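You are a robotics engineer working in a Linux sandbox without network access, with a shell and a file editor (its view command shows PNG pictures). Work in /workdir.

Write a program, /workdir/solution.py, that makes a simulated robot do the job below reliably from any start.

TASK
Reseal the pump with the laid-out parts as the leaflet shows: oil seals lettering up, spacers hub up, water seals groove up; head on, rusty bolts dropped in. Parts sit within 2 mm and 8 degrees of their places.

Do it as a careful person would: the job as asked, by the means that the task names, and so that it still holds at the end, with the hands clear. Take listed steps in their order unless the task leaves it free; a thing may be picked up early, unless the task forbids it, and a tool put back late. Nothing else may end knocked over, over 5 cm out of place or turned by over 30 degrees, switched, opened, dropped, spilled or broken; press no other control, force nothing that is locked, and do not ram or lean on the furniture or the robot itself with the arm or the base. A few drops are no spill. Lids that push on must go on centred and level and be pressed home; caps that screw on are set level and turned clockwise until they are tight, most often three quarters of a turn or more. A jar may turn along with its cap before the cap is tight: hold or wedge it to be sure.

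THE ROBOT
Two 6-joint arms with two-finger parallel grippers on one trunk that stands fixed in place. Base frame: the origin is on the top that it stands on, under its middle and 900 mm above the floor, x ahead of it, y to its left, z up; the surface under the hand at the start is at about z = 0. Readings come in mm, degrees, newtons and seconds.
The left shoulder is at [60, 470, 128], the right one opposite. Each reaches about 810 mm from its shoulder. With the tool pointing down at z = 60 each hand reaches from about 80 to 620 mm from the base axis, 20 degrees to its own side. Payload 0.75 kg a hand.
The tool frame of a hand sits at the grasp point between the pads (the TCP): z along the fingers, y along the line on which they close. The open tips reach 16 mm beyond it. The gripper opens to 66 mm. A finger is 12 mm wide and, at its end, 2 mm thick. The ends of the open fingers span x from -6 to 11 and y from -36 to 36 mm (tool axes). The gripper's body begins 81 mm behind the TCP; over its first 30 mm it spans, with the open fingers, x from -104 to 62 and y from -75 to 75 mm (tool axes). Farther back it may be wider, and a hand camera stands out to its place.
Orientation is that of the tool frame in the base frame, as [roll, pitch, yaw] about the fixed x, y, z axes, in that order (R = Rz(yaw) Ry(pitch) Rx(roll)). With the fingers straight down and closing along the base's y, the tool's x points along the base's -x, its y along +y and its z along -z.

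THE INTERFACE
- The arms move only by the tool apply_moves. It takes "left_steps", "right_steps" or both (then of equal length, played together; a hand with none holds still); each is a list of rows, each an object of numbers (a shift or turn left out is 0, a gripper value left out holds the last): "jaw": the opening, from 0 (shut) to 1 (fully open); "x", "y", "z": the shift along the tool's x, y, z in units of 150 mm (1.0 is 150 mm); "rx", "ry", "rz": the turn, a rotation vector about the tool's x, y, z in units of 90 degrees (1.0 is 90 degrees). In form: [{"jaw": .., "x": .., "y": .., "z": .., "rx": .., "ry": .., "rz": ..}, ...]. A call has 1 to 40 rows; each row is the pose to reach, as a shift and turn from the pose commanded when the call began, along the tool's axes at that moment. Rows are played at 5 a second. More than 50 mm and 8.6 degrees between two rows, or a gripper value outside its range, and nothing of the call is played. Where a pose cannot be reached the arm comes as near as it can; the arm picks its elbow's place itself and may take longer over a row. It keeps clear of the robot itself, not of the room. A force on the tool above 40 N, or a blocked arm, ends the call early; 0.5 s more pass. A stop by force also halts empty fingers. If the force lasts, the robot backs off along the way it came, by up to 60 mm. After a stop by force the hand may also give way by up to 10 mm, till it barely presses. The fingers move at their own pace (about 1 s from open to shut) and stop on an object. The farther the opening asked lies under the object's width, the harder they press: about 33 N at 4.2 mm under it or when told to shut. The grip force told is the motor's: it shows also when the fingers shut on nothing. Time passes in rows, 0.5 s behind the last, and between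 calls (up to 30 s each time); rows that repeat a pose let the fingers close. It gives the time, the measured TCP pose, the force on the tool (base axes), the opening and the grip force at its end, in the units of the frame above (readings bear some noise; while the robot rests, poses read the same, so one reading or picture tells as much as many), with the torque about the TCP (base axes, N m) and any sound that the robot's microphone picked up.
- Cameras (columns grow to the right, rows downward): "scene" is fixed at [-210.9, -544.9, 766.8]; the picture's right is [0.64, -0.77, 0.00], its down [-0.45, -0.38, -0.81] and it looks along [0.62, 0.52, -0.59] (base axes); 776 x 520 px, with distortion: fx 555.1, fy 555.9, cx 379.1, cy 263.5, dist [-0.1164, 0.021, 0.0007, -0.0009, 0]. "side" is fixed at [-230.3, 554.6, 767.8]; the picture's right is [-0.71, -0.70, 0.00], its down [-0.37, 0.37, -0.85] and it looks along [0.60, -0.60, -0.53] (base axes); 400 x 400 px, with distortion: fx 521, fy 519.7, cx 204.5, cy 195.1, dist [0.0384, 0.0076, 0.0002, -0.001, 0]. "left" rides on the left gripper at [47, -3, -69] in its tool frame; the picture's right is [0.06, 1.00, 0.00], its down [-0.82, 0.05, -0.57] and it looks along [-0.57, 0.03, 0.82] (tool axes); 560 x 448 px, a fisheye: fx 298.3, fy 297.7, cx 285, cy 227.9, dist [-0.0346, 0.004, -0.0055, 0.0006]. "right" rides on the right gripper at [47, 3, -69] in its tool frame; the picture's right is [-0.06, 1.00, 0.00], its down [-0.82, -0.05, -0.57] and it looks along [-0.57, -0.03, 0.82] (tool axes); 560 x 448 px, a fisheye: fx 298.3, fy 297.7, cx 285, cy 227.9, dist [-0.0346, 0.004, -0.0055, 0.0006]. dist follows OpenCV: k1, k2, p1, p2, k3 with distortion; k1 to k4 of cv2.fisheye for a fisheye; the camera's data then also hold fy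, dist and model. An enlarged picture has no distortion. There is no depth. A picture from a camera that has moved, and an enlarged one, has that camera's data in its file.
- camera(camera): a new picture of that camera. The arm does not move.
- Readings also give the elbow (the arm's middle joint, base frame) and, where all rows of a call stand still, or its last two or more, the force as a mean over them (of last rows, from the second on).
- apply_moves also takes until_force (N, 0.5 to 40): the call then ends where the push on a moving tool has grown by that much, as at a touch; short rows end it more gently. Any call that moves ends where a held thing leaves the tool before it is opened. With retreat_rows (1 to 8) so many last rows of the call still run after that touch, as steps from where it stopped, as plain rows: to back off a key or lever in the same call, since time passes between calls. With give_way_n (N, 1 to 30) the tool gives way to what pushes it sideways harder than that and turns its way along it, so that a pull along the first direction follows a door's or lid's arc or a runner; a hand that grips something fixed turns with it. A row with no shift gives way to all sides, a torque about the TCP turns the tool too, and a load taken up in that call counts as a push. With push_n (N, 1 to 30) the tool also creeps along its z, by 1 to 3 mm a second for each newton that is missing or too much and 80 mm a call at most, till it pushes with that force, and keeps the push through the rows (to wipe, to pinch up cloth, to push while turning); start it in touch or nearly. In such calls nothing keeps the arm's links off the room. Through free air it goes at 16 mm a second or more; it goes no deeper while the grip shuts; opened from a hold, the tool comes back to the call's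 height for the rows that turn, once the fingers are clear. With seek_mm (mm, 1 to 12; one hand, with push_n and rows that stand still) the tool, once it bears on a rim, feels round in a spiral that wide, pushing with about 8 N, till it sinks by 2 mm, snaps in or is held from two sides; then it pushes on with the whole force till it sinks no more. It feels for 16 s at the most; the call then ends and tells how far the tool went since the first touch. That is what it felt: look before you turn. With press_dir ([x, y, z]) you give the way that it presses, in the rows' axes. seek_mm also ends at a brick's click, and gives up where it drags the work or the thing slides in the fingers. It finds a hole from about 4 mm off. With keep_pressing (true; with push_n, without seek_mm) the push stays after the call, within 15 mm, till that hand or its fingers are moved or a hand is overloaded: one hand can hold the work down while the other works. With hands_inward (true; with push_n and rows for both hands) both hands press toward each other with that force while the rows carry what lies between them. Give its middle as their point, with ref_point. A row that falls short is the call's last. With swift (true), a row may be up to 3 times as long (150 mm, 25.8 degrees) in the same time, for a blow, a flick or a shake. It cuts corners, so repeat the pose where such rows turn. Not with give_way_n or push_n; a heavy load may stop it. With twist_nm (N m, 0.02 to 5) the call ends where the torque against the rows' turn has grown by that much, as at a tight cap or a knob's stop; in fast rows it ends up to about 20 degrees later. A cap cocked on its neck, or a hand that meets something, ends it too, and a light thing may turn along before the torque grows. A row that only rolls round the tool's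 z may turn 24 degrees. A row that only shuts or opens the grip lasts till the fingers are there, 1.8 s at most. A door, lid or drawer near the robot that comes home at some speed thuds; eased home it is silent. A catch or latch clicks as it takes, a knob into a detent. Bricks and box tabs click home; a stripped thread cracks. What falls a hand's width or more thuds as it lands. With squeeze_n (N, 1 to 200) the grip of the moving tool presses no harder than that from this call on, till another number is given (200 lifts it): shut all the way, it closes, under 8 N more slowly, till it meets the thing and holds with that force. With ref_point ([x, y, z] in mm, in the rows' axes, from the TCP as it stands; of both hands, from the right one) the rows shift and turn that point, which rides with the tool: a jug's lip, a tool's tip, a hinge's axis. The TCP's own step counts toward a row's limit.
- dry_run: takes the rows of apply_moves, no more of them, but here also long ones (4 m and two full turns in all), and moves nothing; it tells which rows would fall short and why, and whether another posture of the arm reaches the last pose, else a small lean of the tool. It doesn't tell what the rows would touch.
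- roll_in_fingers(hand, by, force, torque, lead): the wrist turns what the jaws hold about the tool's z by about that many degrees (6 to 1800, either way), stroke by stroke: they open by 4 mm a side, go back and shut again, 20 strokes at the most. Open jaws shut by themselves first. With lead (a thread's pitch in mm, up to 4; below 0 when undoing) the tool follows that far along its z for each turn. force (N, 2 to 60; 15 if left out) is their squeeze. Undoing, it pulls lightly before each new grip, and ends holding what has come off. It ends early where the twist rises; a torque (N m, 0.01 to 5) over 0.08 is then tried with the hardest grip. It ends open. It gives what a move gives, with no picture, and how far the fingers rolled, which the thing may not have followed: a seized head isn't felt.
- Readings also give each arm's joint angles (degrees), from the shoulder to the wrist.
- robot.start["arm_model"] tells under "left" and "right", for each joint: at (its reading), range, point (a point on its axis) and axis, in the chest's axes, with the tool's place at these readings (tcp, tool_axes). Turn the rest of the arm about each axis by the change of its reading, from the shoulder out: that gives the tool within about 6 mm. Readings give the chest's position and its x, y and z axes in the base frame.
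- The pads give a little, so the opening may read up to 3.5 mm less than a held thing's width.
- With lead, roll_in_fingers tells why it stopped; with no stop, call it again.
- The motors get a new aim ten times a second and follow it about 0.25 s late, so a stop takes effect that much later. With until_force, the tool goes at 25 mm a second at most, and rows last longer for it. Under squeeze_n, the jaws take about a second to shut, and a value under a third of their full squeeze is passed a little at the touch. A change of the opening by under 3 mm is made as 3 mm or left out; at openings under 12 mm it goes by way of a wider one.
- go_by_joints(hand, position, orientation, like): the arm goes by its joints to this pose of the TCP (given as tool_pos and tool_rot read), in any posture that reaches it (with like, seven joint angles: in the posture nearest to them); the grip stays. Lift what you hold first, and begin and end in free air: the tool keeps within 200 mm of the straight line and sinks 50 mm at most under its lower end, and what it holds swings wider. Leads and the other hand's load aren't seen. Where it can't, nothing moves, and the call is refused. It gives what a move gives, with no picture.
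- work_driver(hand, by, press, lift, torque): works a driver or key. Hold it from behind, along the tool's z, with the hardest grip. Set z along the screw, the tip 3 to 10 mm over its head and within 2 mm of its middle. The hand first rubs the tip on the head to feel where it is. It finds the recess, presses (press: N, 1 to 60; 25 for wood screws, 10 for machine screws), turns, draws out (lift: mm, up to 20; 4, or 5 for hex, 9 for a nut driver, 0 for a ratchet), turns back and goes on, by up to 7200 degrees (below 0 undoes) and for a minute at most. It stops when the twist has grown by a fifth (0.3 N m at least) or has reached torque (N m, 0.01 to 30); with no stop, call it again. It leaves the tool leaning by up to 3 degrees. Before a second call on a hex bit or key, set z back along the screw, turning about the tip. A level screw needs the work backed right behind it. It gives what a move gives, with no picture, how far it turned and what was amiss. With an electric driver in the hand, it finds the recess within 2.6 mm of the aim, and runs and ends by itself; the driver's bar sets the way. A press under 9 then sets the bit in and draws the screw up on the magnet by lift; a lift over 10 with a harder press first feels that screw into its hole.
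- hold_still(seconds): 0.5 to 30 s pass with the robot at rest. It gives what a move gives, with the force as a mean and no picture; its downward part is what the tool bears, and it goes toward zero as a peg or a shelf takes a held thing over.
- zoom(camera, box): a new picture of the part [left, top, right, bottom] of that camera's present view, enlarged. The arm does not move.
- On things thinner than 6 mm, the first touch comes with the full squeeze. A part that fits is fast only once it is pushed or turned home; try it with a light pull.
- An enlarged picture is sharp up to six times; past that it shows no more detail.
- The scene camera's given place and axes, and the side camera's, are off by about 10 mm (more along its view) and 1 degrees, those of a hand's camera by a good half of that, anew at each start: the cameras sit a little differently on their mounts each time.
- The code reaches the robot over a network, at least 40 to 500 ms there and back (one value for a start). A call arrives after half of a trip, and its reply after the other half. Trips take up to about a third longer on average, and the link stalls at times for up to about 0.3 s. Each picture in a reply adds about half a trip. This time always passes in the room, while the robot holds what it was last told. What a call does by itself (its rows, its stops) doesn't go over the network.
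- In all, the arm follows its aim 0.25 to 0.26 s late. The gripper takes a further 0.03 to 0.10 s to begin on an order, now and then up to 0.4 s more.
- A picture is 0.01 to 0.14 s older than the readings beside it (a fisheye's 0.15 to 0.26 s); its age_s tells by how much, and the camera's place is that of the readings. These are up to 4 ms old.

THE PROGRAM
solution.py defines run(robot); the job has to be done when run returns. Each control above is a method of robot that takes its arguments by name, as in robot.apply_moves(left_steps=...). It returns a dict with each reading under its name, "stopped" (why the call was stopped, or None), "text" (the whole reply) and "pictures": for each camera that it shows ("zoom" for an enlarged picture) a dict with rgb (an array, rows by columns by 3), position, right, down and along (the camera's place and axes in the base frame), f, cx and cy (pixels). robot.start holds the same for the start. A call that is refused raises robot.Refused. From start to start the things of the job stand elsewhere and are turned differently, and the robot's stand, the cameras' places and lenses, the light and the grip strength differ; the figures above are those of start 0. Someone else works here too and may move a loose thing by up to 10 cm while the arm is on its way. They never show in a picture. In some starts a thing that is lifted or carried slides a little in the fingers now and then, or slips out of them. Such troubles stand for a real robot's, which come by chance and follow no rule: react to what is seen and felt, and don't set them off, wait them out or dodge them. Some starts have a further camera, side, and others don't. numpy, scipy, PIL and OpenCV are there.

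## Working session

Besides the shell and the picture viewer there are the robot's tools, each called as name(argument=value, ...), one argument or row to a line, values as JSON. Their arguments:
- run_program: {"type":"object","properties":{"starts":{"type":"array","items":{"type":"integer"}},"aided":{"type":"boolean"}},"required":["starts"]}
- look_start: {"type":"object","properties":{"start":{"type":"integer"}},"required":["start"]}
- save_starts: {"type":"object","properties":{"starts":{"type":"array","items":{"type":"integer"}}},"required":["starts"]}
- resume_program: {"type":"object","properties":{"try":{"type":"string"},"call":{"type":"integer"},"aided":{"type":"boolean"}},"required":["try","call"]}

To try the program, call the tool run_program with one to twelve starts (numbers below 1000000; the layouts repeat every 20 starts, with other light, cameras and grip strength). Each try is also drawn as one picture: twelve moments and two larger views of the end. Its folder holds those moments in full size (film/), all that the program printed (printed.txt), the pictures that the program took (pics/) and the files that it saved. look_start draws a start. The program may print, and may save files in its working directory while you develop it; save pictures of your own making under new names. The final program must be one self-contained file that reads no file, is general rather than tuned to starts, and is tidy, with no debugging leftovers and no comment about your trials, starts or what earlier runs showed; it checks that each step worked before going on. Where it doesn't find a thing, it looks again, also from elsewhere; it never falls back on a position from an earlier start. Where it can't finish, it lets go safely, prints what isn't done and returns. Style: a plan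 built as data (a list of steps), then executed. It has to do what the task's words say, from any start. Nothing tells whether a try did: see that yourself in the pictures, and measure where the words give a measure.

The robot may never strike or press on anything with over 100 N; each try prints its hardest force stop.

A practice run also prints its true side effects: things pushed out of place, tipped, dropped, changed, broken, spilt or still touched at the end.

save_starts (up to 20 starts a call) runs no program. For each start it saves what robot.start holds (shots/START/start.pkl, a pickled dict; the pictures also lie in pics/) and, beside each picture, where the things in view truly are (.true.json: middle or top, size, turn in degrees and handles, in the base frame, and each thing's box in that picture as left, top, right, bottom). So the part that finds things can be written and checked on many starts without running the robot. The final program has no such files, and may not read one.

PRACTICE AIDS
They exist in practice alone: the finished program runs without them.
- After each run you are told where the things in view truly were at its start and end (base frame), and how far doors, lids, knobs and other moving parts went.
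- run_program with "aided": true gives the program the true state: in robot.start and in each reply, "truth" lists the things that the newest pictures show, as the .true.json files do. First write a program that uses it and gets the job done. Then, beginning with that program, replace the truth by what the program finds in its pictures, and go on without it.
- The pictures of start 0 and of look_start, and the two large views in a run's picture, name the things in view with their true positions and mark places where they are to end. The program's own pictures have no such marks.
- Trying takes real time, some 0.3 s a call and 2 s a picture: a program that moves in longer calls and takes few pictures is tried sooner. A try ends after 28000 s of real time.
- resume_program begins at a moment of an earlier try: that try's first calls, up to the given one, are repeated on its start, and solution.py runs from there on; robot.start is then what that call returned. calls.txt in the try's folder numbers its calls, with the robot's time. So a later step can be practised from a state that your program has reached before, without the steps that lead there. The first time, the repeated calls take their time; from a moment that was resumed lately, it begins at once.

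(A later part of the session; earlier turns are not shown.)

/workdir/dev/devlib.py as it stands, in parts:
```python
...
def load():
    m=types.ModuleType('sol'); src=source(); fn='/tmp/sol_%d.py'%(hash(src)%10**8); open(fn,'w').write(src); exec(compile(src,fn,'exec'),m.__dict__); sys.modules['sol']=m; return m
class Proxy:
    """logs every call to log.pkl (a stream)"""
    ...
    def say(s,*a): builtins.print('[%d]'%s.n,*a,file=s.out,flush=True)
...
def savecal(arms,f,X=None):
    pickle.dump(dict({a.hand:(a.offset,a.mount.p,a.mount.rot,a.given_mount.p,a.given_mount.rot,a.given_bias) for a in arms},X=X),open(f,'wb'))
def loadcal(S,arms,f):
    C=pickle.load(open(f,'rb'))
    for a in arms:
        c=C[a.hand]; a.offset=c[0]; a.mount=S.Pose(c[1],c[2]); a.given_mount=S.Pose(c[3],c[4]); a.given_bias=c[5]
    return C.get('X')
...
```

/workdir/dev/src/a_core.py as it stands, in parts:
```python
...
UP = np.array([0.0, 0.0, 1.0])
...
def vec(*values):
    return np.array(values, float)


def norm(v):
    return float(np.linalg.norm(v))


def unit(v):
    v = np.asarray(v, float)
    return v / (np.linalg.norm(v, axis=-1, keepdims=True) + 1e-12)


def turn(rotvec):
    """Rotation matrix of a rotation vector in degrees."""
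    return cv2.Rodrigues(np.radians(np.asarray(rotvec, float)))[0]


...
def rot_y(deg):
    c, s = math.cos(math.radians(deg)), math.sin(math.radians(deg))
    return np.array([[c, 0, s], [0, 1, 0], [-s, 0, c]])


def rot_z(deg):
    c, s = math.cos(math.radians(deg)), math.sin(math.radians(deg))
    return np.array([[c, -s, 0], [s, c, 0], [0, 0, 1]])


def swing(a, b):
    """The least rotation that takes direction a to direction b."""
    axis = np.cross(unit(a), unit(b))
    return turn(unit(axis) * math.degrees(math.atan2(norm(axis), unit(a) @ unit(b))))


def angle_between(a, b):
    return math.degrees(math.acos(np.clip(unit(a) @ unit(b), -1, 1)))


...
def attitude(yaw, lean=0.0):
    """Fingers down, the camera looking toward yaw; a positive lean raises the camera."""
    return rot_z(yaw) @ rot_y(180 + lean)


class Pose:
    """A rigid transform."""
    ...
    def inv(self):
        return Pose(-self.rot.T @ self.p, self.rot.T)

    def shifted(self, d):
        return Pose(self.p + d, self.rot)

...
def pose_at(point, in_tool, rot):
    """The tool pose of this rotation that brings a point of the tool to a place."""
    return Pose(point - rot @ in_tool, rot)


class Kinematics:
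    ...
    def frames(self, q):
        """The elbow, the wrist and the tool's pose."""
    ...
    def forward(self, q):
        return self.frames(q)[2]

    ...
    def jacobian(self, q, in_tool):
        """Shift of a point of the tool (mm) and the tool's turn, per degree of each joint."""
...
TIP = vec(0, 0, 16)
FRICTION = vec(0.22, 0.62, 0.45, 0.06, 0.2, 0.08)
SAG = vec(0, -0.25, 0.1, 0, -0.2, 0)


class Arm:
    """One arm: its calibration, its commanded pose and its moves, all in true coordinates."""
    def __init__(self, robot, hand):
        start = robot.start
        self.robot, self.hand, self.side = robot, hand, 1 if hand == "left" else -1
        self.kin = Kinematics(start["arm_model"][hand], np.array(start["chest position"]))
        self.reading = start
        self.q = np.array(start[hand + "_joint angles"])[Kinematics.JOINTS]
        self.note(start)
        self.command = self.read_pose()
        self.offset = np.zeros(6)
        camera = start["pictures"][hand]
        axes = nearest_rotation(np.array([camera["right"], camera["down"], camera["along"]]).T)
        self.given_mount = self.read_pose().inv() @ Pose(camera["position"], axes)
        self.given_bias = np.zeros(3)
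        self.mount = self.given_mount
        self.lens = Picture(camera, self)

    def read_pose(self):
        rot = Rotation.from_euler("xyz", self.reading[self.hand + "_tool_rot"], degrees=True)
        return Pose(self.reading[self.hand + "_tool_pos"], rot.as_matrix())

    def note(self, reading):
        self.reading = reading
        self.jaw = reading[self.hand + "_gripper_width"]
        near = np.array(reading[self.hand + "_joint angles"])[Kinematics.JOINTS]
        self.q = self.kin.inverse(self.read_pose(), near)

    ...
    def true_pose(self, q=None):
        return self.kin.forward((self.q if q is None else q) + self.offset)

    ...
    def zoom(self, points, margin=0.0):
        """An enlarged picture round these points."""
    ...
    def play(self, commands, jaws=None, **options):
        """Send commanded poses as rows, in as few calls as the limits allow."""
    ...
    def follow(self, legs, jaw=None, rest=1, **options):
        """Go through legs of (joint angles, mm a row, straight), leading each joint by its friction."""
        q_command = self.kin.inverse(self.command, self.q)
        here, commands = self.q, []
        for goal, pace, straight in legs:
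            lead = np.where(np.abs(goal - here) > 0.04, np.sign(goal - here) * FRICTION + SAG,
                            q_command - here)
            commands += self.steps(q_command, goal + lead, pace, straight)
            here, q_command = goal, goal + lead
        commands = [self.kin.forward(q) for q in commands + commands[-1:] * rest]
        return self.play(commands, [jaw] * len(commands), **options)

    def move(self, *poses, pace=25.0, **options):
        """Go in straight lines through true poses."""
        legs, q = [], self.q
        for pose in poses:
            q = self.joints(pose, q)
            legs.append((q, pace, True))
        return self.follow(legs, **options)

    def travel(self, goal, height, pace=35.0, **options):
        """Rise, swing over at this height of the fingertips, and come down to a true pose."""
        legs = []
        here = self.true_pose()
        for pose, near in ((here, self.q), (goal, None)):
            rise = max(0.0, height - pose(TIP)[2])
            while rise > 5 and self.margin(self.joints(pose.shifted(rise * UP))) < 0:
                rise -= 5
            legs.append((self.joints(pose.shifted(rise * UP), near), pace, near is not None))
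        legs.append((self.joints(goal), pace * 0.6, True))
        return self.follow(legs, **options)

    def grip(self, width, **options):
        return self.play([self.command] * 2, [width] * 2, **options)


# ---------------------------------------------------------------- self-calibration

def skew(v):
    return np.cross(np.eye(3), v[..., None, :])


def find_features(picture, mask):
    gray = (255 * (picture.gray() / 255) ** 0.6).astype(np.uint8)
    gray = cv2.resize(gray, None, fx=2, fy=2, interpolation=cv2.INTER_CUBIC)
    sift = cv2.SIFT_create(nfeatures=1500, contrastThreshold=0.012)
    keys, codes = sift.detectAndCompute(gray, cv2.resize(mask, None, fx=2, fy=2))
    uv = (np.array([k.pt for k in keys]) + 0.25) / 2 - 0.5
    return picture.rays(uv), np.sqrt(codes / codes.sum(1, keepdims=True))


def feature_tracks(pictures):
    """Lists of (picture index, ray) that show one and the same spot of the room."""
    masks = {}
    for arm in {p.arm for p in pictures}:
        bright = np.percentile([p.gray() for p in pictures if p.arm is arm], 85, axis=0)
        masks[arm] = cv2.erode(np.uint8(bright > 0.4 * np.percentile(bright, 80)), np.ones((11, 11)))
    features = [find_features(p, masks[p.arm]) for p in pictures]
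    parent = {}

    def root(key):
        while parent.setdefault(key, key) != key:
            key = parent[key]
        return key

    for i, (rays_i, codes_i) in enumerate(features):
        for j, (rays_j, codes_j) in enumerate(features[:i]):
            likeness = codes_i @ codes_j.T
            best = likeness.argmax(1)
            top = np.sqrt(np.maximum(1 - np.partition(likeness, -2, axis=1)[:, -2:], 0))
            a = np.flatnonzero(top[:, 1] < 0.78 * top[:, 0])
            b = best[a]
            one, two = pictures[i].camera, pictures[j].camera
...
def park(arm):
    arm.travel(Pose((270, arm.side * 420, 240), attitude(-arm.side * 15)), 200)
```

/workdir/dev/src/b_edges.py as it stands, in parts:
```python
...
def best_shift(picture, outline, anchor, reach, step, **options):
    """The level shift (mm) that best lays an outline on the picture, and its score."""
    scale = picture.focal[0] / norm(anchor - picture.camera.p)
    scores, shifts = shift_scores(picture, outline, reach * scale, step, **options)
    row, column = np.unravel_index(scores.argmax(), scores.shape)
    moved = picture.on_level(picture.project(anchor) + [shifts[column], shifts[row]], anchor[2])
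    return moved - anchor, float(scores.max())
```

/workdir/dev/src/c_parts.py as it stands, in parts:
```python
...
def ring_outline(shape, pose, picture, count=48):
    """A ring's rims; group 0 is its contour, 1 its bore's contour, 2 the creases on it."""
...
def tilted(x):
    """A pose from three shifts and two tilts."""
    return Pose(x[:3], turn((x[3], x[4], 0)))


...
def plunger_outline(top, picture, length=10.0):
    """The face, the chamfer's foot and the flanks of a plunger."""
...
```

View /tmp/m.png

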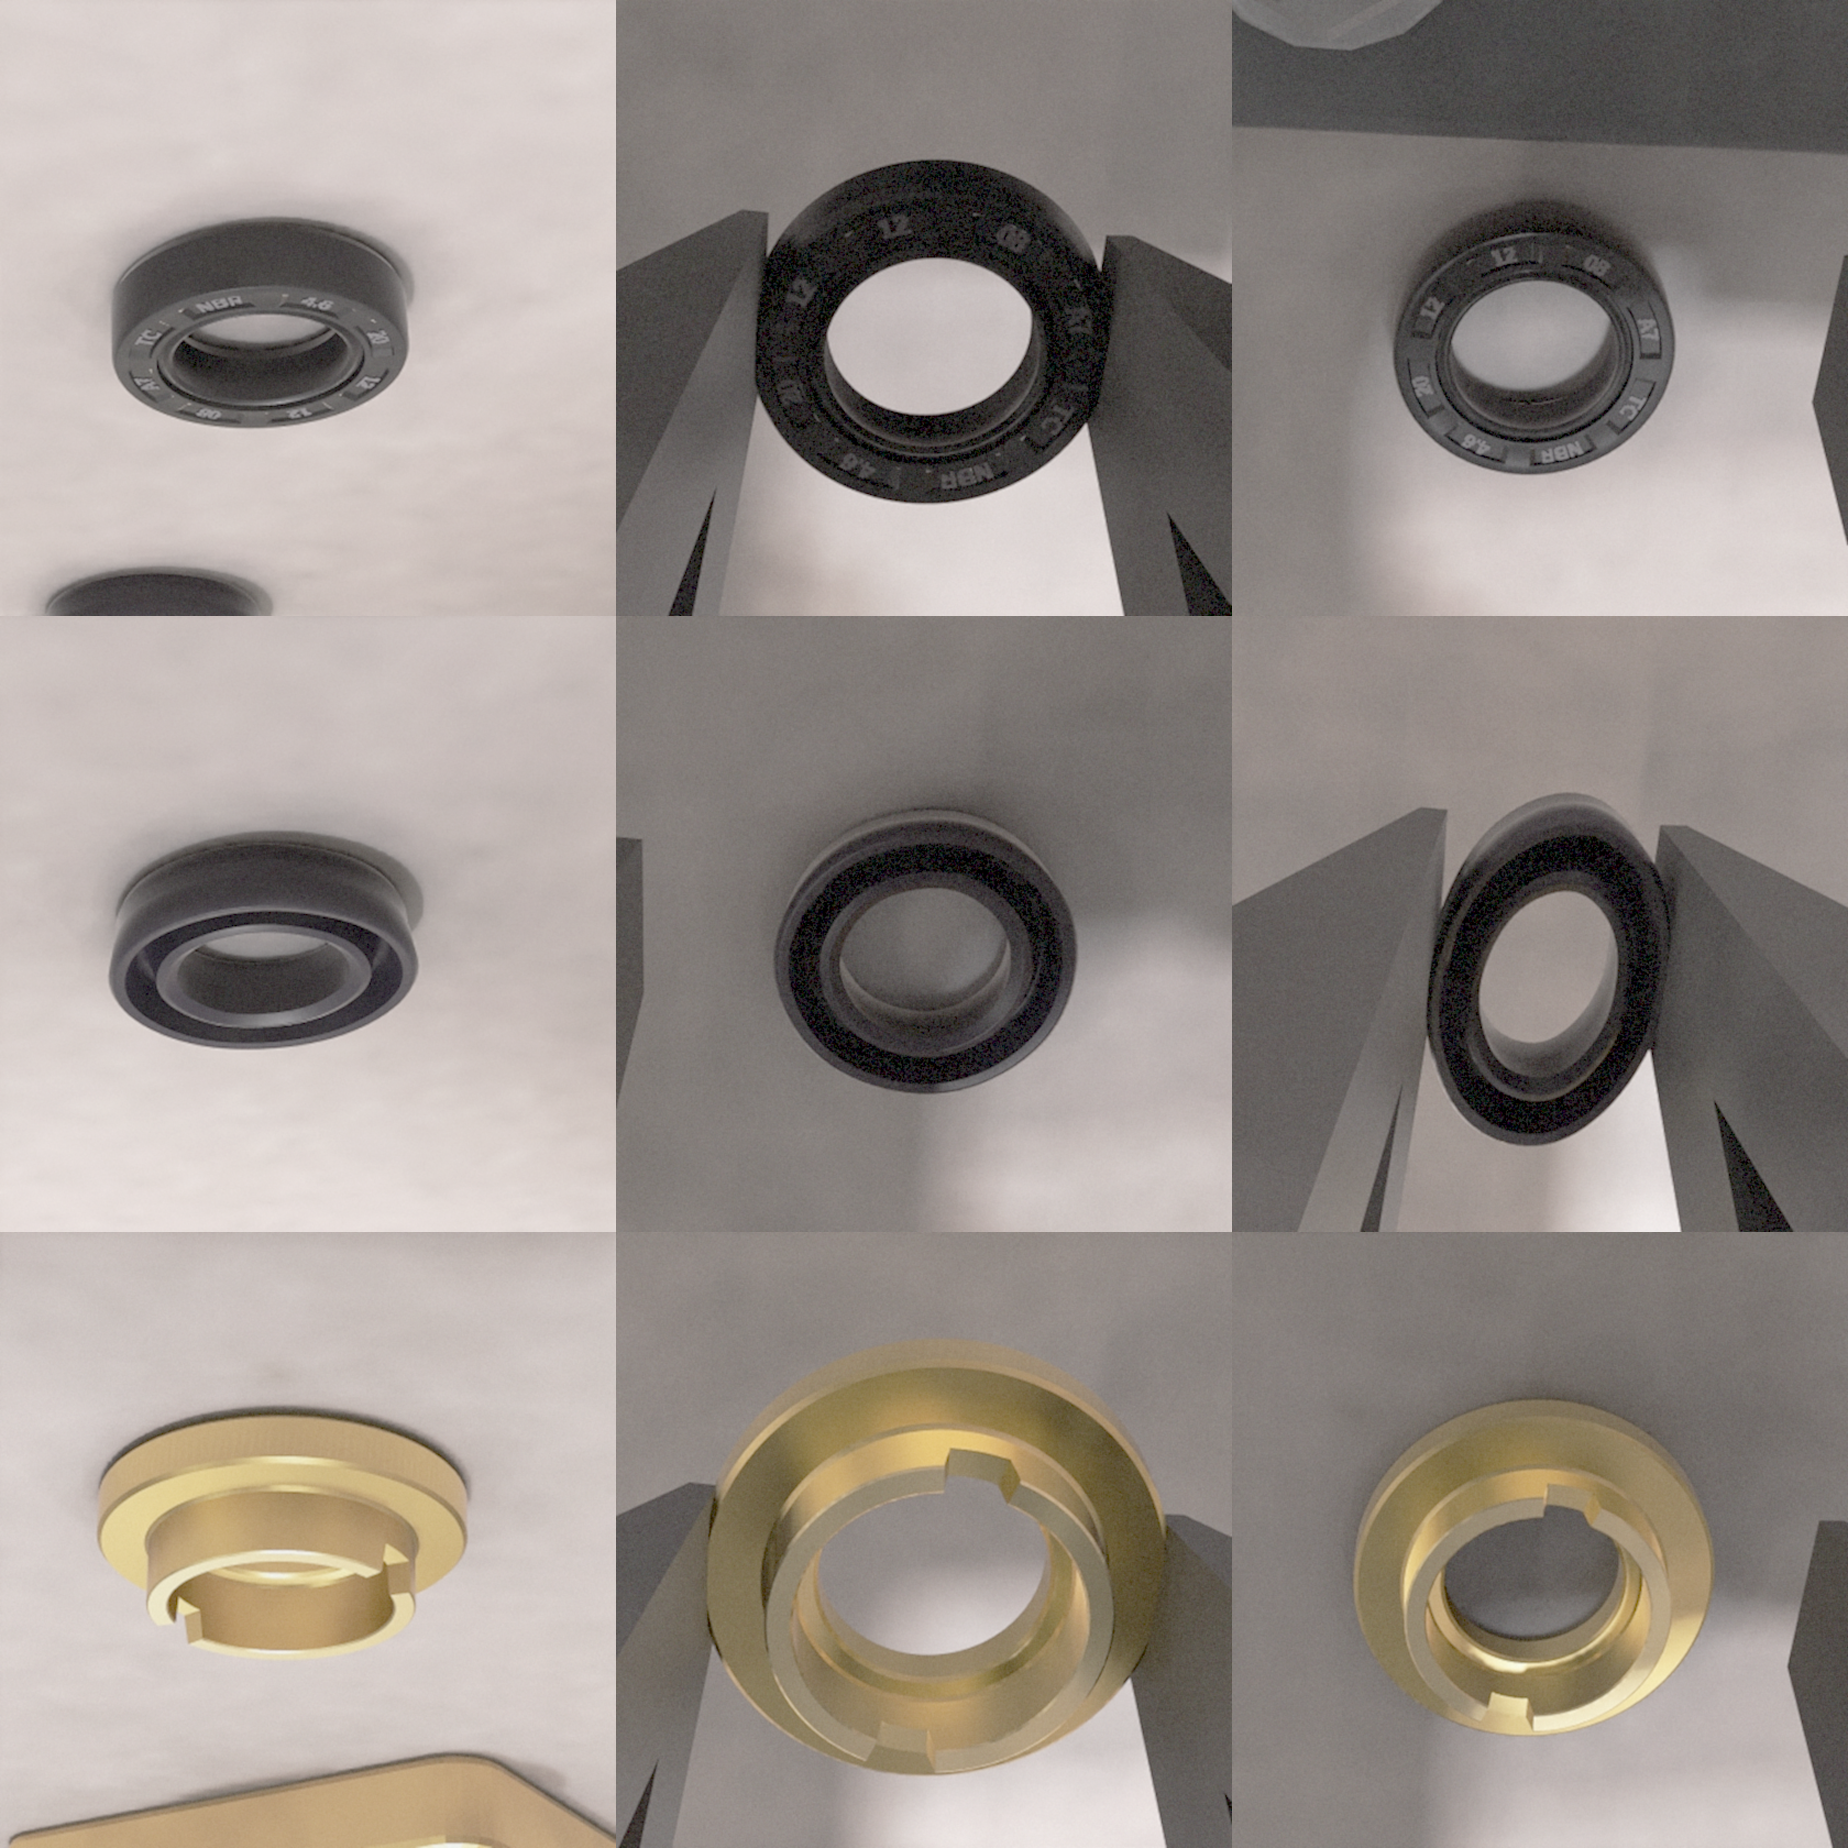

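```bash
cd /workdir; python - <<'E'
f='dev/src/a_core.py'; s=open(f).read()
s=s.replace('''FRICTION = vec(0.22, 0.62, 0.45, 0.06, 0.2, 0.08)
SAG = vec(0, -0.25, 0.1, 0, -0.2, 0)
''','''SHOULDER, FOREARM, WRIST = 1, 3, 4
''')
s=s.replace('''        self.command = self.read_pose()
        self.offset = np.zeros(6)
''','''        self.command, self.sure = self.read_pose(), False
        self.offset, self.bias = np.zeros(6), np.zeros(6)
''')
s=s.replace('''                self.command = self.read_pose()
                stopped = stopped or "out of reach"
        return stopped
''','''                self.command, self.sure = self.read_pose(), False
                stopped = stopped or "out of reach"
        return stopped

    def droop(self, q):
        """How far each joint hangs behind its command by gravity, and trails it by friction."""
        elbow, wrist, tool = self.kin.frames(q)
        t = q * self.kin.sign
        fore = rot_z(t[0]) @ rot_y(t[1] + t[2])
        out = (elbow - self.kin.shoulder) @ rot_z(t[0])[:, 0] / self.kin.upper
        lever = np.cross(UP, tool.rot[:, 2])
        roll, pitch = lever @ fore[:, 2], lever @ (fore @ rot_z(t[3]))[:, 1]
        sag = vec(0, -0.56 - 0.84 * out, -0.48, 0.37 * roll, -0.18 * pitch, 0)
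        return sag + self.bias, vec(0.14, 0.5 + 0.48 * abs(out), 0.38, 0.13, 0.16, 0.1)

    def take_command(self):
        """Give an absolute command, in free air, so that the commanded pose is known exactly."""
        pose = self.kin.forward(self.q + self.droop(self.q)[0])
        angles = Rotation.from_matrix(pose.rot).as_euler("xyz", degrees=True)
        try:
            self.note(self.robot.go_by_joints(hand=self.hand, position=pose.p.tolist(), orientation=angles.tolist(),
                                              like=self.reading[self.hand + "_joint angles"]))
        except self.robot.Refused:
            return
        self.sure = not self.reading["stopped"]
        self.command = pose if self.sure else self.read_pose()
''')
s=s.replace('''            lead = np.where(np.abs(goal - here) > 0.04, np.sign(goal - here) * FRICTION + SAG,
                            q_command - here)
''','''            sag, friction = self.droop(goal)
            lead = sag + (np.abs(goal - here) > 0.05) * np.sign(goal - here) * friction
''')
s=s.replace('''    def grip(self, width, **options):
        return self.play([self.command] * 2, [width] * 2, **options)
''','''    def grip(self, width, **options):
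        rest = self.kin.forward(self.q + self.droop(self.q)[0])
        return self.play([rest] * 2, [width] * 2, **options)

    def lacking(self, point, target):
        """Turns of shoulder, forearm and wrist that bring a point of the tool to a target, and their mm."""
        joints, turns = [SHOULDER, FOREARM, WRIST], np.zeros(6)
        slopes = self.kin.jacobian(self.q + self.offset, point)[:3]
        for _ in range(2):
            turns[joints] += np.linalg.solve(slopes[:, joints], target - self.true_pose(self.q + turns)(point))
        return turns, turns * np.linalg.norm(slopes, axis=0), slopes

    def above(self, pose, height):
        """Joint angles from which the shoulder alone lowers the tool by this height to a pose."""
        q = self.joints(pose, self.q)
        q[SHOULDER] += height / self.kin.jacobian(q, TIP)[2, SHOULDER]
        return q

    def align(self, point, target, within, tries=14):
        """Aim the wrist so that the shoulder alone will lower a point of the tool onto a target.

        The joints stick and slip, so each try backs off by a degree and lands anew.
        """
        for _ in range(tries):
            turns, miss, slopes = self.lacking(point, target)
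            if math.hypot(miss[FOREARM], miss[WRIST]) < within:
                return True
            wanted = np.isin(np.arange(6), (FOREARM, WRIST)) & (np.abs(miss) > 0.6 * within)
            goal = self.q + wanted * turns
            back = goal + wanted * np.where(slopes[2] > -0.3, 0.8, -0.8)
            self.follow([(back, 25, False), (back, 25, False), (goal, 25, False)])
            self.bias += 0.35 * wanted * np.clip(goal - self.q, -0.4, 0.4)
        return False

    def lower(self, point, z, pace=3.0, **options):
        """Bring a point of the tool to a level by the shoulder alone."""
        goal = self.q.copy()
        goal[SHOULDER] += (z - self.true_pose()(point)[2]) / self.kin.jacobian(self.q, point)[2, SHOULDER]
        return self.follow([(goal, pace, False)], **options)
''')
s=s.replace('''        legs = []
        here = self.true_pose()
''','''        legs = []
        here = self.true_pose()
''')
open(f,'w').write(s)
E
cat > dev/exp1.py <<'E'
import sys; sys.path.insert(0,'/workdir/dev')
from devlib import *
S=load()
from sol import vec,UP,Pose,attitude,pose_at,unit,norm
PAD=vec(2.8,0,16)
def see_ring(r,a,shape,guess,reach=6):
    p=a.zoom([guess+2*UP],15+reach)
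    d,sc=S.best_shift(p,S.ring_outline(shape,Pose(guess,np.eye(3)),p),guess,reach,3,yellow=shape=='spacer')
    f=S.Fit([p],lambda x,p:S.ring_outline(shape,S.tilted(x),p),np.r_[guess+d,0,0],[2,2,.1,2,2],yellow=float(shape=='spacer'))
    r.say('ring',f.x,round(sc,2),round(f.share,2),f.deviation); return f.x[:3]
def in_hand(r,a,shape,h,rough=False):
    p=a.zoom([a.true_pose()(h.p)],17)
    T=p.tool
    m=lambda x,p:S.ring_outline(shape,T@Pose(x[:3],h.rot@S.turn((x[3],x[4],0))),p)
    f=S.Fit([p],m,np.r_[h.p,0,0],[1.5,1,1,3,3],reaches=(20,14,8,5,3),yellow=float(shape=='spacer'))
    r.say('in hand',f.x,round(f.share,2),f.deviation,'jaw',a.jaw); return Pose(f.x[:3],h.rot@S.turn((f.x[3],f.x[4],0))),p
def pick(r,a,shape,guess,squeeze,yaw=-90,lean=0):
    rot=attitude(yaw,lean); d=unit(PAD-a.mount.p)
    a.travel(pose_at(guess,PAD+d*22,rot),125,jaw=36)
    c=see_ring(r,a,shape,guess)
    w=2*S.TUBES[shape][0][0]; z=4.2 if shape=='spacer' else 0
    a.follow([(a.above(pose_at(c+z*UP,PAD,rot),10),20,True)],jaw=w+9); r.say('above',a.lacking(PAD,c+z*UP)[1])
    a.align(PAD,c+z*UP,1.0); r.say('aligned',a.lacking(PAD,c+z*UP)[1])
    a.lower(PAD,z or -1.5); r.say('down',a.true_pose()(PAD)-c,a.reading[a.hand+'_ft_force'])
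    a.grip(0,squeeze_n=squeeze); r.say('gripped',a.true_pose()(PAD)-c,a.jaw,a.reading[a.hand+'_gripper_force'])
    h=a.true_pose().inv()@Pose(c,np.eye(3)); h.p[1]=0; r.say('expect',h.p)
    a.move(a.true_pose().shifted(25*UP))
    return in_hand(r,a,shape,h)[0]
def try_on(r,a,shape,h,top,off):
    rot=S.swing((attitude(-90,0)@h.rot)[:,2],UP)@attitude(-90,0)
    a.travel(pose_at(top+22*UP,h.p,rot),120)
    p=a.zoom([top],14)
    g=S.Fit([p],lambda x,p:S.plunger_outline(x,p),top,[1,1,0.3],reaches=(20,12,6,4,3),least=0.03); r.say('plunger',g.x,g.share); top=g.x
    a.follow([(a.above(pose_at(top+off,h.p,rot),4),8,True)])
    n=r.n; ok=a.align(h.p,top+off,0.25); r.say('align',ok,r.n-n,a.lacking(h.p,top+off)[1],'bias',a.bias)
    a.zoom([top],17)
    a.lower(h.p,top[2]-3,1.5); r.say('OFF',off,'now',a.true_pose()(h.p)-top,a.reading[a.hand+'_ft_force'])
    a.zoom([top],17)
    a.lower(h.p,top[2]+22,8)
    h2=in_hand(r,a,shape,h)[0]
    return h2,top
def run(robot):
    r=Proxy(robot); arms=[S.Arm(r,h) for h in S.HANDS]; L,R=arms
    loadcal(S,arms,'/workdir/runs/006_start0/cal.pkl'); savecal(arms,'cal.pkl')
    L.take_command(); S.park(R)
    pump=vec(390,207.8,81.2); top=pump+S.PLUNGERS[0]
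    for shape,guess,sq in (('oil seal',(355,96,0),10),('spacer',(289,26,0),15),('water seal',(491,49,0),2)):
        r.say('=====',shape); guess=vec(*guess)
        h=pick(r,L,shape,guess,sq,lean=-10*(shape=='water seal'))
        if shape=='water seal': guess=vec(400,60,0)
        for off in ((0,0,0),(0.6,0,0),(-0.6,0,0),(0,0.6,0),(0,-0.6,0),(1.1,0,0),(-1.1,0,0),(0,1.1,0),(0,-1.1,0)):
            h2,_=try_on(r,L,shape,h,top,vec(*off))
            moved=S.angle_between(h2.rot[:,2],h.rot[:,2])>3 or norm(h2.p-h.p)>0.8
            r.say('RESULT',shape,off,'moved' if moved else 'ok'); h=h2
            last=off==(0,-1.1,0)
            if moved or last:
                rot=attitude(-90,0); L.travel(pose_at(guess+5*UP,h.p,rot),125); L.lower(h.p,0); L.grip(36,squeeze_n=200); L.move(L.true_pose().shifted(20*UP))
                if not last: h=pick(r,L,shape,guess,sq)
E
cp dev/exp1.py solution.py
```

```text
(no output)
```

run_program(
  starts=[0],
)

```text
start 0: the program ran to its end; ended at 745 s after 500 calls; force stops 0; side effects: none; picture: runs/011_start0/film.png
truly, at the start (base frame, mm): oil seal middle [211.0, -197.0, 2.0], turned 63.0 degrees; oil seal middle [441.0, 84.0, 2.0], turned 178.0 degrees; oil seal middle [355.0, 98.0, 2.0], turned 126.0 degrees; clean brass spacer middle [289.0, 27.0, 4.0], turned -12.0 degrees; clean brass spacer middle [439.0, 29.0, 4.0], turned 81.0 degrees; scuffed brass spacer middle [371.0, -260.0, 4.0], turned -100.0 degrees; water seal middle [343.0, -88.0, 4.0], turned -48.0 degrees; water seal middle [491.0, 51.0, 3.0], turned 167.0 degrees; water seal middle [265.0, -181.0, 3.0], turned -9.0 degrees; brass pump head middle [550.0, -29.0, 24.0], turned -9.0 degrees; rusty bolt middle [423.0,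 -32.0, 4.0], turned -19.0 degrees; rusty bolt middle [350.0, 10.0, 4.0], turned 0.0 degrees; rusty bolt middle [278.0, -18.0, 4.0], turned -179.0 degrees; rusty bolt middle [223.0, 19.0, 4.0], turned -124.0 degrees; rusty bolt middle [215.0, -69.0, 4.0], turned -72.0 degrees; right pump plunger middle [390.0, 180.0, 84.0], slid to -3.5 (shut -4.0, open 4.0)
truly, at the end (base frame, mm): oil seal middle [211.0, -197.0, 2.0], turned 63.0 degrees; oil seal middle [441.0, 84.0, 2.0], turned 178.0 degrees; oil seal middle [354.0, 100.0, 2.0], turned 127.0 degrees; clean brass spacer middle [288.0, 28.0, 4.0], turned -10.0 degrees; clean brass spacer middle [439.0, 29.0, 4.0], turned 81.0 degrees; scuffed brass spacer middle [371.0, -260.0, 4.0], turned -100.0 degrees; water seal middle [343.0, -88.0, 4.0], turned -48.0 degrees; water seal middle [398.0, 63.0, 3.0], turned 171.0 degrees; water seal middle [265.0, -181.0, 3.0], turned -9.0 degrees; brass pump head middle [550.0, -29.0, 24.0], turned -9.0 degrees; rusty bolt middle [423.0, -32.0, 4.0], turned -19.0 degrees; rusty bolt middle [350.0, 10.0, 4.0], turned 0.0 degrees; rusty bolt middle [278.0, -18.0, 4.0], turned -179.0 degrees; rusty bolt middle [223.0, 19.0, 4.0], turned -124.0 degrees; rusty bolt middle [215.0, -69.0, 4.0], turned -72.0 degrees; small o-ring middle [350.0, -26.0, 1.0], turned -30.0 degrees
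truly, parts that move: right pump plunger slides from -4 (shut) to 4 (open) mm: -3.5 at the start, -4.2 to -3.5 on the way, -4.2 at the end
```

```bash
cd /workdir; cat runs/011_start0/out.txt | cut -c1-150
```

```text
[2] ===== oil seal
[4] ring [355.27  95.42  -0.01   2.17   0.4 ] 0.87 0.54 [0.06 0.09 0.1  0.64 0.68]
[5] above [ 0.    9.83  0.    1.19 -0.36  0.  ]
[6] aligned [ 0.    9.69  0.    0.36 -0.12  0.  ]
[7] down [-0.01 -0.01 -0.52] [-8.3, 11.3, 5.4]
[8] gripped [ 0.77  0.31 -0.13] 19.4 7.7
[8] expect [ 2.5   0.   15.87]
[10] in hand [ 1.61  0.66 16.98  1.27  0.35] 0.48 [0.19 0.06 0.31 0.58 0.63] jaw 19.6
[12] plunger [390.09 177.81  95.64] 0.48108929068138057
[27] align False 14 [0.   6.84 0.   1.14 0.41 0.  ] bias [ 0.    0.    0.    0.09 -0.15  0.  ]
[29] OFF [0. 0. 0.] now [ 1.75 -0.02 -0.05] [-1.7, 1.5, 3.9]
[32] in hand [ 1.46  0.72 17.17 -0.73 -0.3 ] 0.65 [0.2  0.06 0.31 0.54 0.59] jaw 19.6
[32] RESULT oil seal (0, 0, 0) ok
[34] plunger [390.18 177.24  95.74] 0.7703629369681009
[49] align False 14 [0.   7.16 0.   0.25 0.76 0.  ] bias [ 0.    0.    0.    0.04 -0.08  0.  ]
[51] OFF [0.6 0.  0. ] now [ 1.66 -0.8  -0.61] [-3.9, 3.2, 1.1]
[54] in hand [ 1.29  0.71 17.53 -0.18  0.03] 0.6 [0.19 0.05 0.3  0.57 0.53] jaw 19.6
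[54] RESULT oil seal (0.6, 0, 0) ok
[56] plunger [390.36 177.36  95.72] 0.7541666124825892
[71] align False 14 [ 0.    6.32  0.    0.24 -0.43  0.  ] bias [ 0.    0.    0.    0.03 -0.    0.  ]
[73] OFF [-0.6  0.   0. ] now [-0.61  0.48 -1.47] [-8.3, 7.6, -0.5]
[76] in hand [ 1.23  0.72 17.58 -0.54 -0.02] 0.52 [0.2  0.05 0.31 0.6  0.58] jaw 19.6
[76] RESULT oil seal (-0.6, 0, 0) ok
[78] plunger [390.27 177.33  95.72] 0.7367420204631661
[79] align True 0 [ 0.    4.01  0.   -0.02  0.11  0.  ] bias [ 0.    0.    0.    0.03 -0.    0.  ]
[81] OFF [0.  0.6 0. ] now [-0.36  1.02 -1.58] [-4.4, 4.4, 5.4]
[84] in hand [ 1.28  0.71 17.5   0.16  0.02] 0.54 [0.2  0.06 0.32 0.59 0.63] jaw 19.6
[84] RESULT oil seal (0, 0.6, 0) ok
[86] plunger [390.32 177.36  95.68] 0.7246601472874196
[88] align True 1 [ 0.    4.3   0.   -0.19 -0.13  0.  ] bias [ 0.    0.    0.    0.02 -0.02  0.  ]
[90] OFF [ 0.  -0.6  0. ] now [ 0.16 -0.87 -1.98] [-3.0, 2.3, 2.8]
[93] in hand [ 1.25  0.71 17.54 -0.14  0.09] 0.61 [0.2  0.05 0.31 0.57 0.58] jaw 19.6
[93] RESULT oil seal (0, -0.6, 0) ok
[95] plunger [390.23 177.35  95.72] 0.7170703389326443
[109] align True 13 [ 0.    9.36  0.   -0.08 -0.21  0.  ] bias [ 0.    0.    0.    0.1  -0.32  0.  ]
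[111] OFF [1.1 0.  0. ] now [ 1.93 -1.06 -0.88] [0.2, -1.9, 4.8]
[114] in hand [ 1.21  0.72 17.61 -0.2   0.13] 0.54 [0.2  0.06 0.32 0.62 0.55] jaw 19.6
[114] RESULT oil seal (1.1, 0, 0) ok
[116] plunger [390.44 177.32  95.67] 0.7547682341782078
[131] align False 14 [0.   7.38 0.   0.11 0.08 0.  ] bias [ 0.   0.   0.   0.1 -0.2  0. ]
[133] OFF [-1.1  0.   0. ] now [-0.29 -0.43 -2.06] [-5.2, 3.9, 3.4]
[136] in hand [ 1.24  0.71 17.51 -0.15 -0.15] 0.55 [0.19 0.05 0.3  0.56 0.57] jaw 19.6
[136] RESULT oil seal (-1.1, 0, 0) ok
[138] plunger [390.19 177.2   95.72] 0.7485553133638873
[153] align False 14 [0.   7.44 0.   0.22 0.19 0.  ] bias [ 0.    0.    0.    0.06 -0.18  0.  ]
[155] OFF [0.  1.1 0. ] now [ 0.6   1.05 -1.52] [-8.6, 8.9, 0.2]
[158] in hand [ 1.24  0.71 17.53 -0.19  0.35] 0.53 [0.2  0.05 0.31 0.61 0.58] jaw 19.4
[158] RESULT oil seal (0, 1.1, 0) ok
[160] plunger [390.37 177.43  95.67] 0.7121391834124274
[165] align True 4 [ 0.    4.94  0.   -0.14  0.03  0.  ] bias [ 0.    0.    0.    0.05 -0.2   0.  ]
[167] OFF [ 0.  -1.1  0. ] now [ 0.71 -1.58 -1.27] [-4.2, 2.4, 3.5]
[170] in hand [ 1.24  0.71 17.53  0.1  -0.2 ] 0.55 [0.2  0.05 0.32 0.58 0.57] jaw 19.4
[170] RESULT oil seal (0, -1.1, 0) ok
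[174] ===== spacer
[176] ring [289.77  23.49  -0.01  -0.96   0.32] 0.83 0.63 [0.04 0.07 0.09 0.28 0.38]
[177] above [ 0.   10.4   0.   -1.61  0.06  0.  ]
[178] aligned [ 0.   10.56  0.    0.33  0.77  0.  ]
[179] down [ 1.35 -1.79  6.83] [2.3, -3.5, 3.6]
[180] gripped [ 1.31 -2.11  5.93] 20.6 0.0
[180] expect [ 4.99  0.   21.87]
[182] in hand [ 4.67  0.65 22.15 -1.12 -0.75] 0.64 [0.1  0.04 0.17 0.24 0.3 ] jaw 17.7
[184] plunger [390.2  177.62  95.72] 0.3509416062348851
[187] align True 2 [ 0.    4.    0.   -0.   -0.03  0.  ] bias [ 0.    0.    0.    0.14 -0.06  0.  ]
[189] OFF [0. 0. 0.] now [ 0.13 -0.34 -2.43] [-3.3, 4.1, 0.0]
[192] in hand [ 4.58  0.65 22.35 -0.25  0.02] 0.69 [0.08 0.03 0.15 0.2  0.27] jaw 17.7
[192] RESULT spacer (0, 0, 0) ok
[194] plunger [390.01 177.34  95.72] 0.23774809186945214
[196] align True 1 [ 0.    3.91  0.   -0.1  -0.09  0.  ] bias [ 0.    0.    0.    0.12 -0.06  0.  ]
[198] OFF [0.6 0.  0. ] now [ 1.08 -0.58 -0.75] [0.2, 0.5, 3.8]
[201] in hand [ 4.61  0.65 22.27  0.01  0.03] 0.7 [0.09 0.03 0.16 0.2  0.27] jaw 17.7
[201] RESULT spacer (0.6, 0, 0) ok
[203] plunger [390.04 177.28  95.71] 0.28215862414687154
[210] align True 6 [ 0.    1.24  0.   -0.13  0.19  0.  ] bias [0.   0.   0.   0.08 0.01 0.  ]
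[212] OFF [-0.6  0.   0. ] now [-0.53 -0.48 -0.77] [1.2, -0.6, 4.4]
[215] in hand [ 4.6   0.66 22.29  0.01 -0.07] 0.7 [0.09 0.03 0.16 0.2  0.27] jaw 17.7
[215] RESULT spacer (-0.6, 0, 0) ok
[217] plunger [390.16 177.47  95.71] 0.33360119563513907
[220] align True 2 [ 0.    2.31  0.   -0.01 -0.14  0.  ] bias [0.   0.   0.   0.06 0.01 0.  ]
[222] OFF [0.  0.6 0. ] now [ 0.72  1.84 -1.72] [-7.1, 7.2, 2.5]
[225] in hand [ 5.02  0.34 21.7   2.57  1.83] 0.34 [0.16 0.06 0.28 0.47 0.49] jaw 17.7
[225] RESULT spacer (0, 0.6, 0) moved
[231] ring [286.87  25.32  -0.    -0.36  -0.08] 0.84 0.6 [0.04 0.07 0.09 0.33 0.41]
[232] above [ 0.   10.16  0.   -1.57 -1.27  0.  ]
[234] aligned [ 0.   10.49  0.   -0.53  0.66  0.  ]
[235] down [-0.12 -0.71  3.37] [-4.8, 10.5, -0.2]
[236] gripped [-0.63 -1.06  3.7 ] 22.8 0.1
[236] expect [ 3.89  0.   19.7 ]
[238] in hand [ 3.12  0.41 20.84  0.52 -1.06] 0.21 [0.21 0.07 0.34 0.66 0.58] jaw 17.7
[240] plunger [390.29 177.36  95.72] 0.3009548030505722
[242] align True 1 [ 0.    2.47  0.   -0.2  -0.11  0.  ] bias [ 0.    0.    0.   -0.03 -0.02  0.  ]
[244] OFF [ 0.  -0.6  0. ] now [ 0.96 -0.39 -1.47] [-4.4, 4.7, 2.0]
[247] in hand [ 2.46  0.65 22.1  -1.19 -0.27] 0.27 [0.17 0.06 0.3  0.49 0.6 ] jaw 17.7
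[247] RESULT spacer (0, -0.6, 0) moved
[253] ring [287.16  25.48  -0.01  -0.99   0.28] 0.86 0.62 [0.04 0.07 0.09 0.28 0.39]
[254] above [ 0.   10.61  0.   -0.28 -0.14  0.  ]
[254] aligned [ 0.   10.61  0.   -0.28 -0.14  0.  ]
[255] down [ 0.25 -0.23  4.16] [-2.3, 5.7, 1.9]
[256] gripped [ 0.75 -0.81  5.82] 18.0 6.4
[256] expect [ 3.61  0.   21.82]
[258] in hand [ 3.18  0.62 21.92 -1.02  0.22] 0.67 [0.09 0.03 0.16 0.23 0.3 ] jaw 17.7
[260] plunger [390.17 177.48  95.72] 0.4256405580050991
[265] align True 4 [ 0.    3.16  0.   -0.16  0.17  0.  ] bias [0.   0.   0.   0.09 0.07 0.  ]
[267] OFF [1.1 0.  0. ] now [ 0.16  0.06 -2.99] [-2.0, 1.6, 1.5]
[270] in hand [ 3.16  0.6  21.92 -0.33  0.09] 0.71 [0.09 0.03 0.16 0.2  0.28] jaw 17.7
[270] RESULT spacer (1.1, 0, 0) ok
[272] plunger [390.2  177.55  95.71] 0.4222536200504516
[280] align True 7 [ 0.    5.29  0.   -0.03  0.15  0.  ] bias [ 0.    0.    0.    0.02 -0.24  0.  ]
[282] OFF [-1.1  0.   0. ] now [-0.18 -0.14 -4.31] [-6.6, 7.3, -1.2]
[285] in hand [ 3.15  0.61 21.94 -0.03 -0.06] 0.69 [0.09 0.03 0.16 0.2  0.28] jaw 17.7
[285] RESULT spacer (-1.1, 0, 0) ok
[287] plunger [390.22 177.22  95.73] 0.31904971847031716
[302] align False 14 [0.   3.74 0.   0.74 0.33 0.  ] bias [ 0.    0.    0.    0.05 -0.07  0.  ]
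[304] OFF [0.  1.1 0. ] now [ 1.69  0.73 -0.51] [1.6, -1.0, 6.4]
[307] in hand [ 3.06  0.58 21.86 -0.91  0.29] 0.69 [0.09 0.03 0.16 0.21 0.28] jaw 17.7
[307] RESULT spacer (0, 1.1, 0) ok
[309] plunger [390.04 177.94  95.7 ] 0.21231678302809243
[322] align True 12 [ 0.    3.63  0.    0.1  -0.15  0.  ] bias [ 0.    0.    0.    0.13 -0.22  0.  ]
[324] OFF [ 0.  -1.1  0. ] now [ 0.68 -1.76 -1.24] [-1.2, 0.3, 3.7]
[327] in hand [ 3.1   0.57 21.81  0.18  0.08] 0.7 [0.08 0.03 0.15 0.2  0.28] jaw 17.7
[327] RESULT spacer (0, -1.1, 0) ok
[331] ===== water seal
[333] ring [490.9   50.47   0.    -0.16   1.05] 0.77 0.39 [0.07 0.09 0.1  0.41 0.69]
[334] above [0.   9.6  0.   0.07 1.45 0.  ]
[335] aligned [ 0.    9.37  0.   -0.06 -0.08  0.  ]
[336] down [ 0.85 -0.72  0.06] [2.7, -3.0, 5.0]
[337] gripped [ 0.61 -1.   -0.06] 24.5 1.3
[337] expect [ 3.78  0.   15.76]
[339] in hand [ 3.46 -0.03 15.72 -1.72 -0.  ] 0.25 [0.28 0.09 0.47 0.6  0.74] jaw 18.2
[341] plunger [390.1  177.67  95.68] 0.724310252185605
[347] align True 5 [ 0.    5.82  0.   -0.09  0.13  0.  ] bias [0.   0.   0.   0.17 0.04 0.  ]
[349] OFF [0. 0. 0.] now [-0.18 -0.39  0.57] [-2.3, 2.4, 5.2]
[352] in hand [ 3.11 -0.01 15.16 -0.57 -2.3 ] 0.26 [0.39 0.13 0.62 0.83 0.75] jaw 18.2
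[352] RESULT water seal (0, 0, 0) ok
[354] plunger [390.17 177.4   95.67] 0.7657796925176745
[364] align True 9 [ 0.    5.83  0.   -0.18  0.13  0.  ] bias [ 0.    0.    0.    0.1  -0.14  0.  ]
[366] OFF [0.6 0.  0. ] now [ 2.18 -0.24 -0.77] [-4.2, 4.0, 4.5]
[369] in hand [ 2.68  0.09 15.   -2.93 -2.05] 0.31 [0.38 0.09 0.59 0.74 0.62] jaw 18.2
[369] RESULT water seal (0.6, 0, 0) moved
[375] ring [399.49  60.57  -0.     0.33  -0.47] 0.71 0.43 [0.08 0.08 0.1  0.44 0.71]
[376] above [ 0.    9.47  0.   -0.18 -1.1   0.  ]
[377] aligned [ 0.    7.94  0.   -0.2  -0.1   0.  ]
[378] down [-0.06 -0.43 -0.53] [-6.2, 7.5, 3.1]
[379] gripped [-0.9  -0.42 -0.52] 20.1 4.8
[379] expect [ 3.22  0.   15.48]
[381] in hand [ 2.6   0.27 15.33 -3.03 -0.13] 0.3 [0.3  0.1  0.45 0.81 0.78] jaw 19.2
[383] plunger [390.06 177.37  95.74] 0.6380654749447021
[384] align True 0 [ 0.    4.54  0.   -0.1   0.17  0.  ] bias [0.  0.  0.  0.1 0.  0. ]
[386] OFF [-0.6  0.   0. ] now [-0.88 -0.42 -1.24] [-4.7, 3.7, 3.9]
[389] in hand [ 2.39  0.56 15.21 -0.94 -0.66] 0.26 [0.34 0.1  0.5  0.95 0.94] jaw 19.2
[389] RESULT water seal (-0.6, 0, 0) ok
[391] plunger [390.31 177.47  95.67] 0.5144222178428933
[406] align False 14 [ 0.    6.88  0.    0.55 -0.22  0.  ] bias [ 0.    0.    0.    0.08 -0.52  0.  ]
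[408] OFF [0.  0.6 0. ] now [ 2.15 -0.51 -0.66] [0.3, 0.0, 4.4]
[411] in hand [ 2.05  0.67 15.37 -2.01  0.53] 0.3 [0.32 0.09 0.44 1.13 0.86] jaw 19.2
[411] RESULT water seal (0, 0.6, 0) ok
[413] plunger [390.37 177.22  95.72] 0.6582763554069442
[416] align True 2 [ 0.    5.58  0.   -0.13  0.14  0.  ] bias [ 0.    0.    0.    0.13 -0.33  0.  ]
[418] OFF [ 0.  -0.6  0. ] now [ 1.5  -2.47 -2.58] [-8.3, 7.6, 1.1]
[421] in hand [ 1.09  0.68 15.97 -0.29  2.64] 0.3 [0.33 0.08 0.5  0.87 0.88] jaw 19.2
[421] RESULT water seal (0, -0.6, 0) moved
[427] ring [400.64  61.17  -0.     0.73  -0.35] 0.68 0.37 [0.08 0.08 0.1  0.52 0.76]
[428] above [ 0.   10.19  0.    1.64  0.32  0.  ]
[431] aligned [ 0.   10.88  0.    0.43 -0.6   0.  ]
[432] down [ 0.97 -0.46  0.37] [-3.2, 3.4, 2.4]
[433] gripped [ 1.51 -0.74 -0.04] 18.9 2.9
[433] expect [ 3.54  0.   15.95]
[435] in hand [ 2.8   0.01 15.95 -0.35  0.3 ] 0.26 [0.4  0.09 0.59 0.99 0.85] jaw 18.7
[437] plunger [390.3  177.54  95.69] 0.7028205140633282
[442] align True 4 [ 0.    3.28  0.   -0.09  0.02  0.  ] bias [ 0.    0.    0.    0.19 -0.13  0.  ]
[444] OFF [1.1 0.  0. ] now [ 1.11 -0.42 -1.19] [-1.9, 0.8, 3.0]
[447] in hand [ 2.68 -0.3  16.06  0.74  2.09] 0.21 [0.45 0.11 0.64 1.08 1.18] jaw 18.7
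[447] RESULT water seal (1.1, 0, 0) ok
[449] plunger [390.08 177.44  95.69] 0.7132850404162915
[458] align True 8 [0.   4.4  0.   0.02 0.07 0.  ] bias [ 0.    0.    0.    0.15 -0.15  0.  ]
[460] OFF [-1.1  0.   0. ] now [-0.17 -1.01 -1.16] [-3.5, 3.0, 2.4]
[463] in hand [ 2.26 -0.48 15.85 -3.19 -2.11] 0.32 [0.29 0.09 0.42 0.88 0.88] jaw 18.7
[463] RESULT water seal (-1.1, 0, 0) moved
[469] ring [397.88  60.81  -0.    -0.02   0.04] 0.71 0.41 [0.07 0.09 0.1  0.49 0.73]
[470] above [0.   7.43 0.   1.1  0.68 0.  ]
[473] aligned [0.   9.13 0.   0.12 0.25 0.  ]
[474] down [-0.4   0.41 -0.84] [-8.8, 10.7, 1.7]
[475] gripped [-0.28 -0.12 -0.82] 20.4 1.2
[475] expect [ 2.91  0.   15.18]
[477] in hand [ 2.67 -0.33 15.18 -1.55 -1.52] 0.23 [0.39 0.13 0.56 1.16 1.13] jaw 18.2
[479] plunger [390.18 177.46  95.71] 0.6720782774837984
[483] align True 3 [ 0.    4.16  0.    0.05 -0.16  0.  ] bias [ 0.    0.    0.    0.11 -0.07  0.  ]
[485] OFF [0.  1.1 0. ] now [0.72 0.34 0.38] [-3.7, 3.5, 3.9]
[488] in hand [ 1.99 -0.42 15.37 -1.8  -1.2 ] 0.3 [0.34 0.1  0.49 0.95 0.88] jaw 18.2
[488] RESULT water seal (0, 1.1, 0) ok
[490] plunger [390.22 177.35  95.71] 0.7209532197546844
[491] align True 0 [ 0.    4.97  0.    0.08 -0.14  0.  ] bias [ 0.    0.    0.    0.11 -0.07  0.  ]
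[493] OFF [ 0.  -1.1  0. ] now [-0.27 -0.65 -0.27] [-6.1, 6.6, 4.2]
[496] in hand [ 1.63 -0.34 15.82 -1.55 -0.44] 0.36 [0.3  0.07 0.44 0.74 0.7 ] jaw 18.2
[496] RESULT water seal (0, -1.1, 0) ok
```

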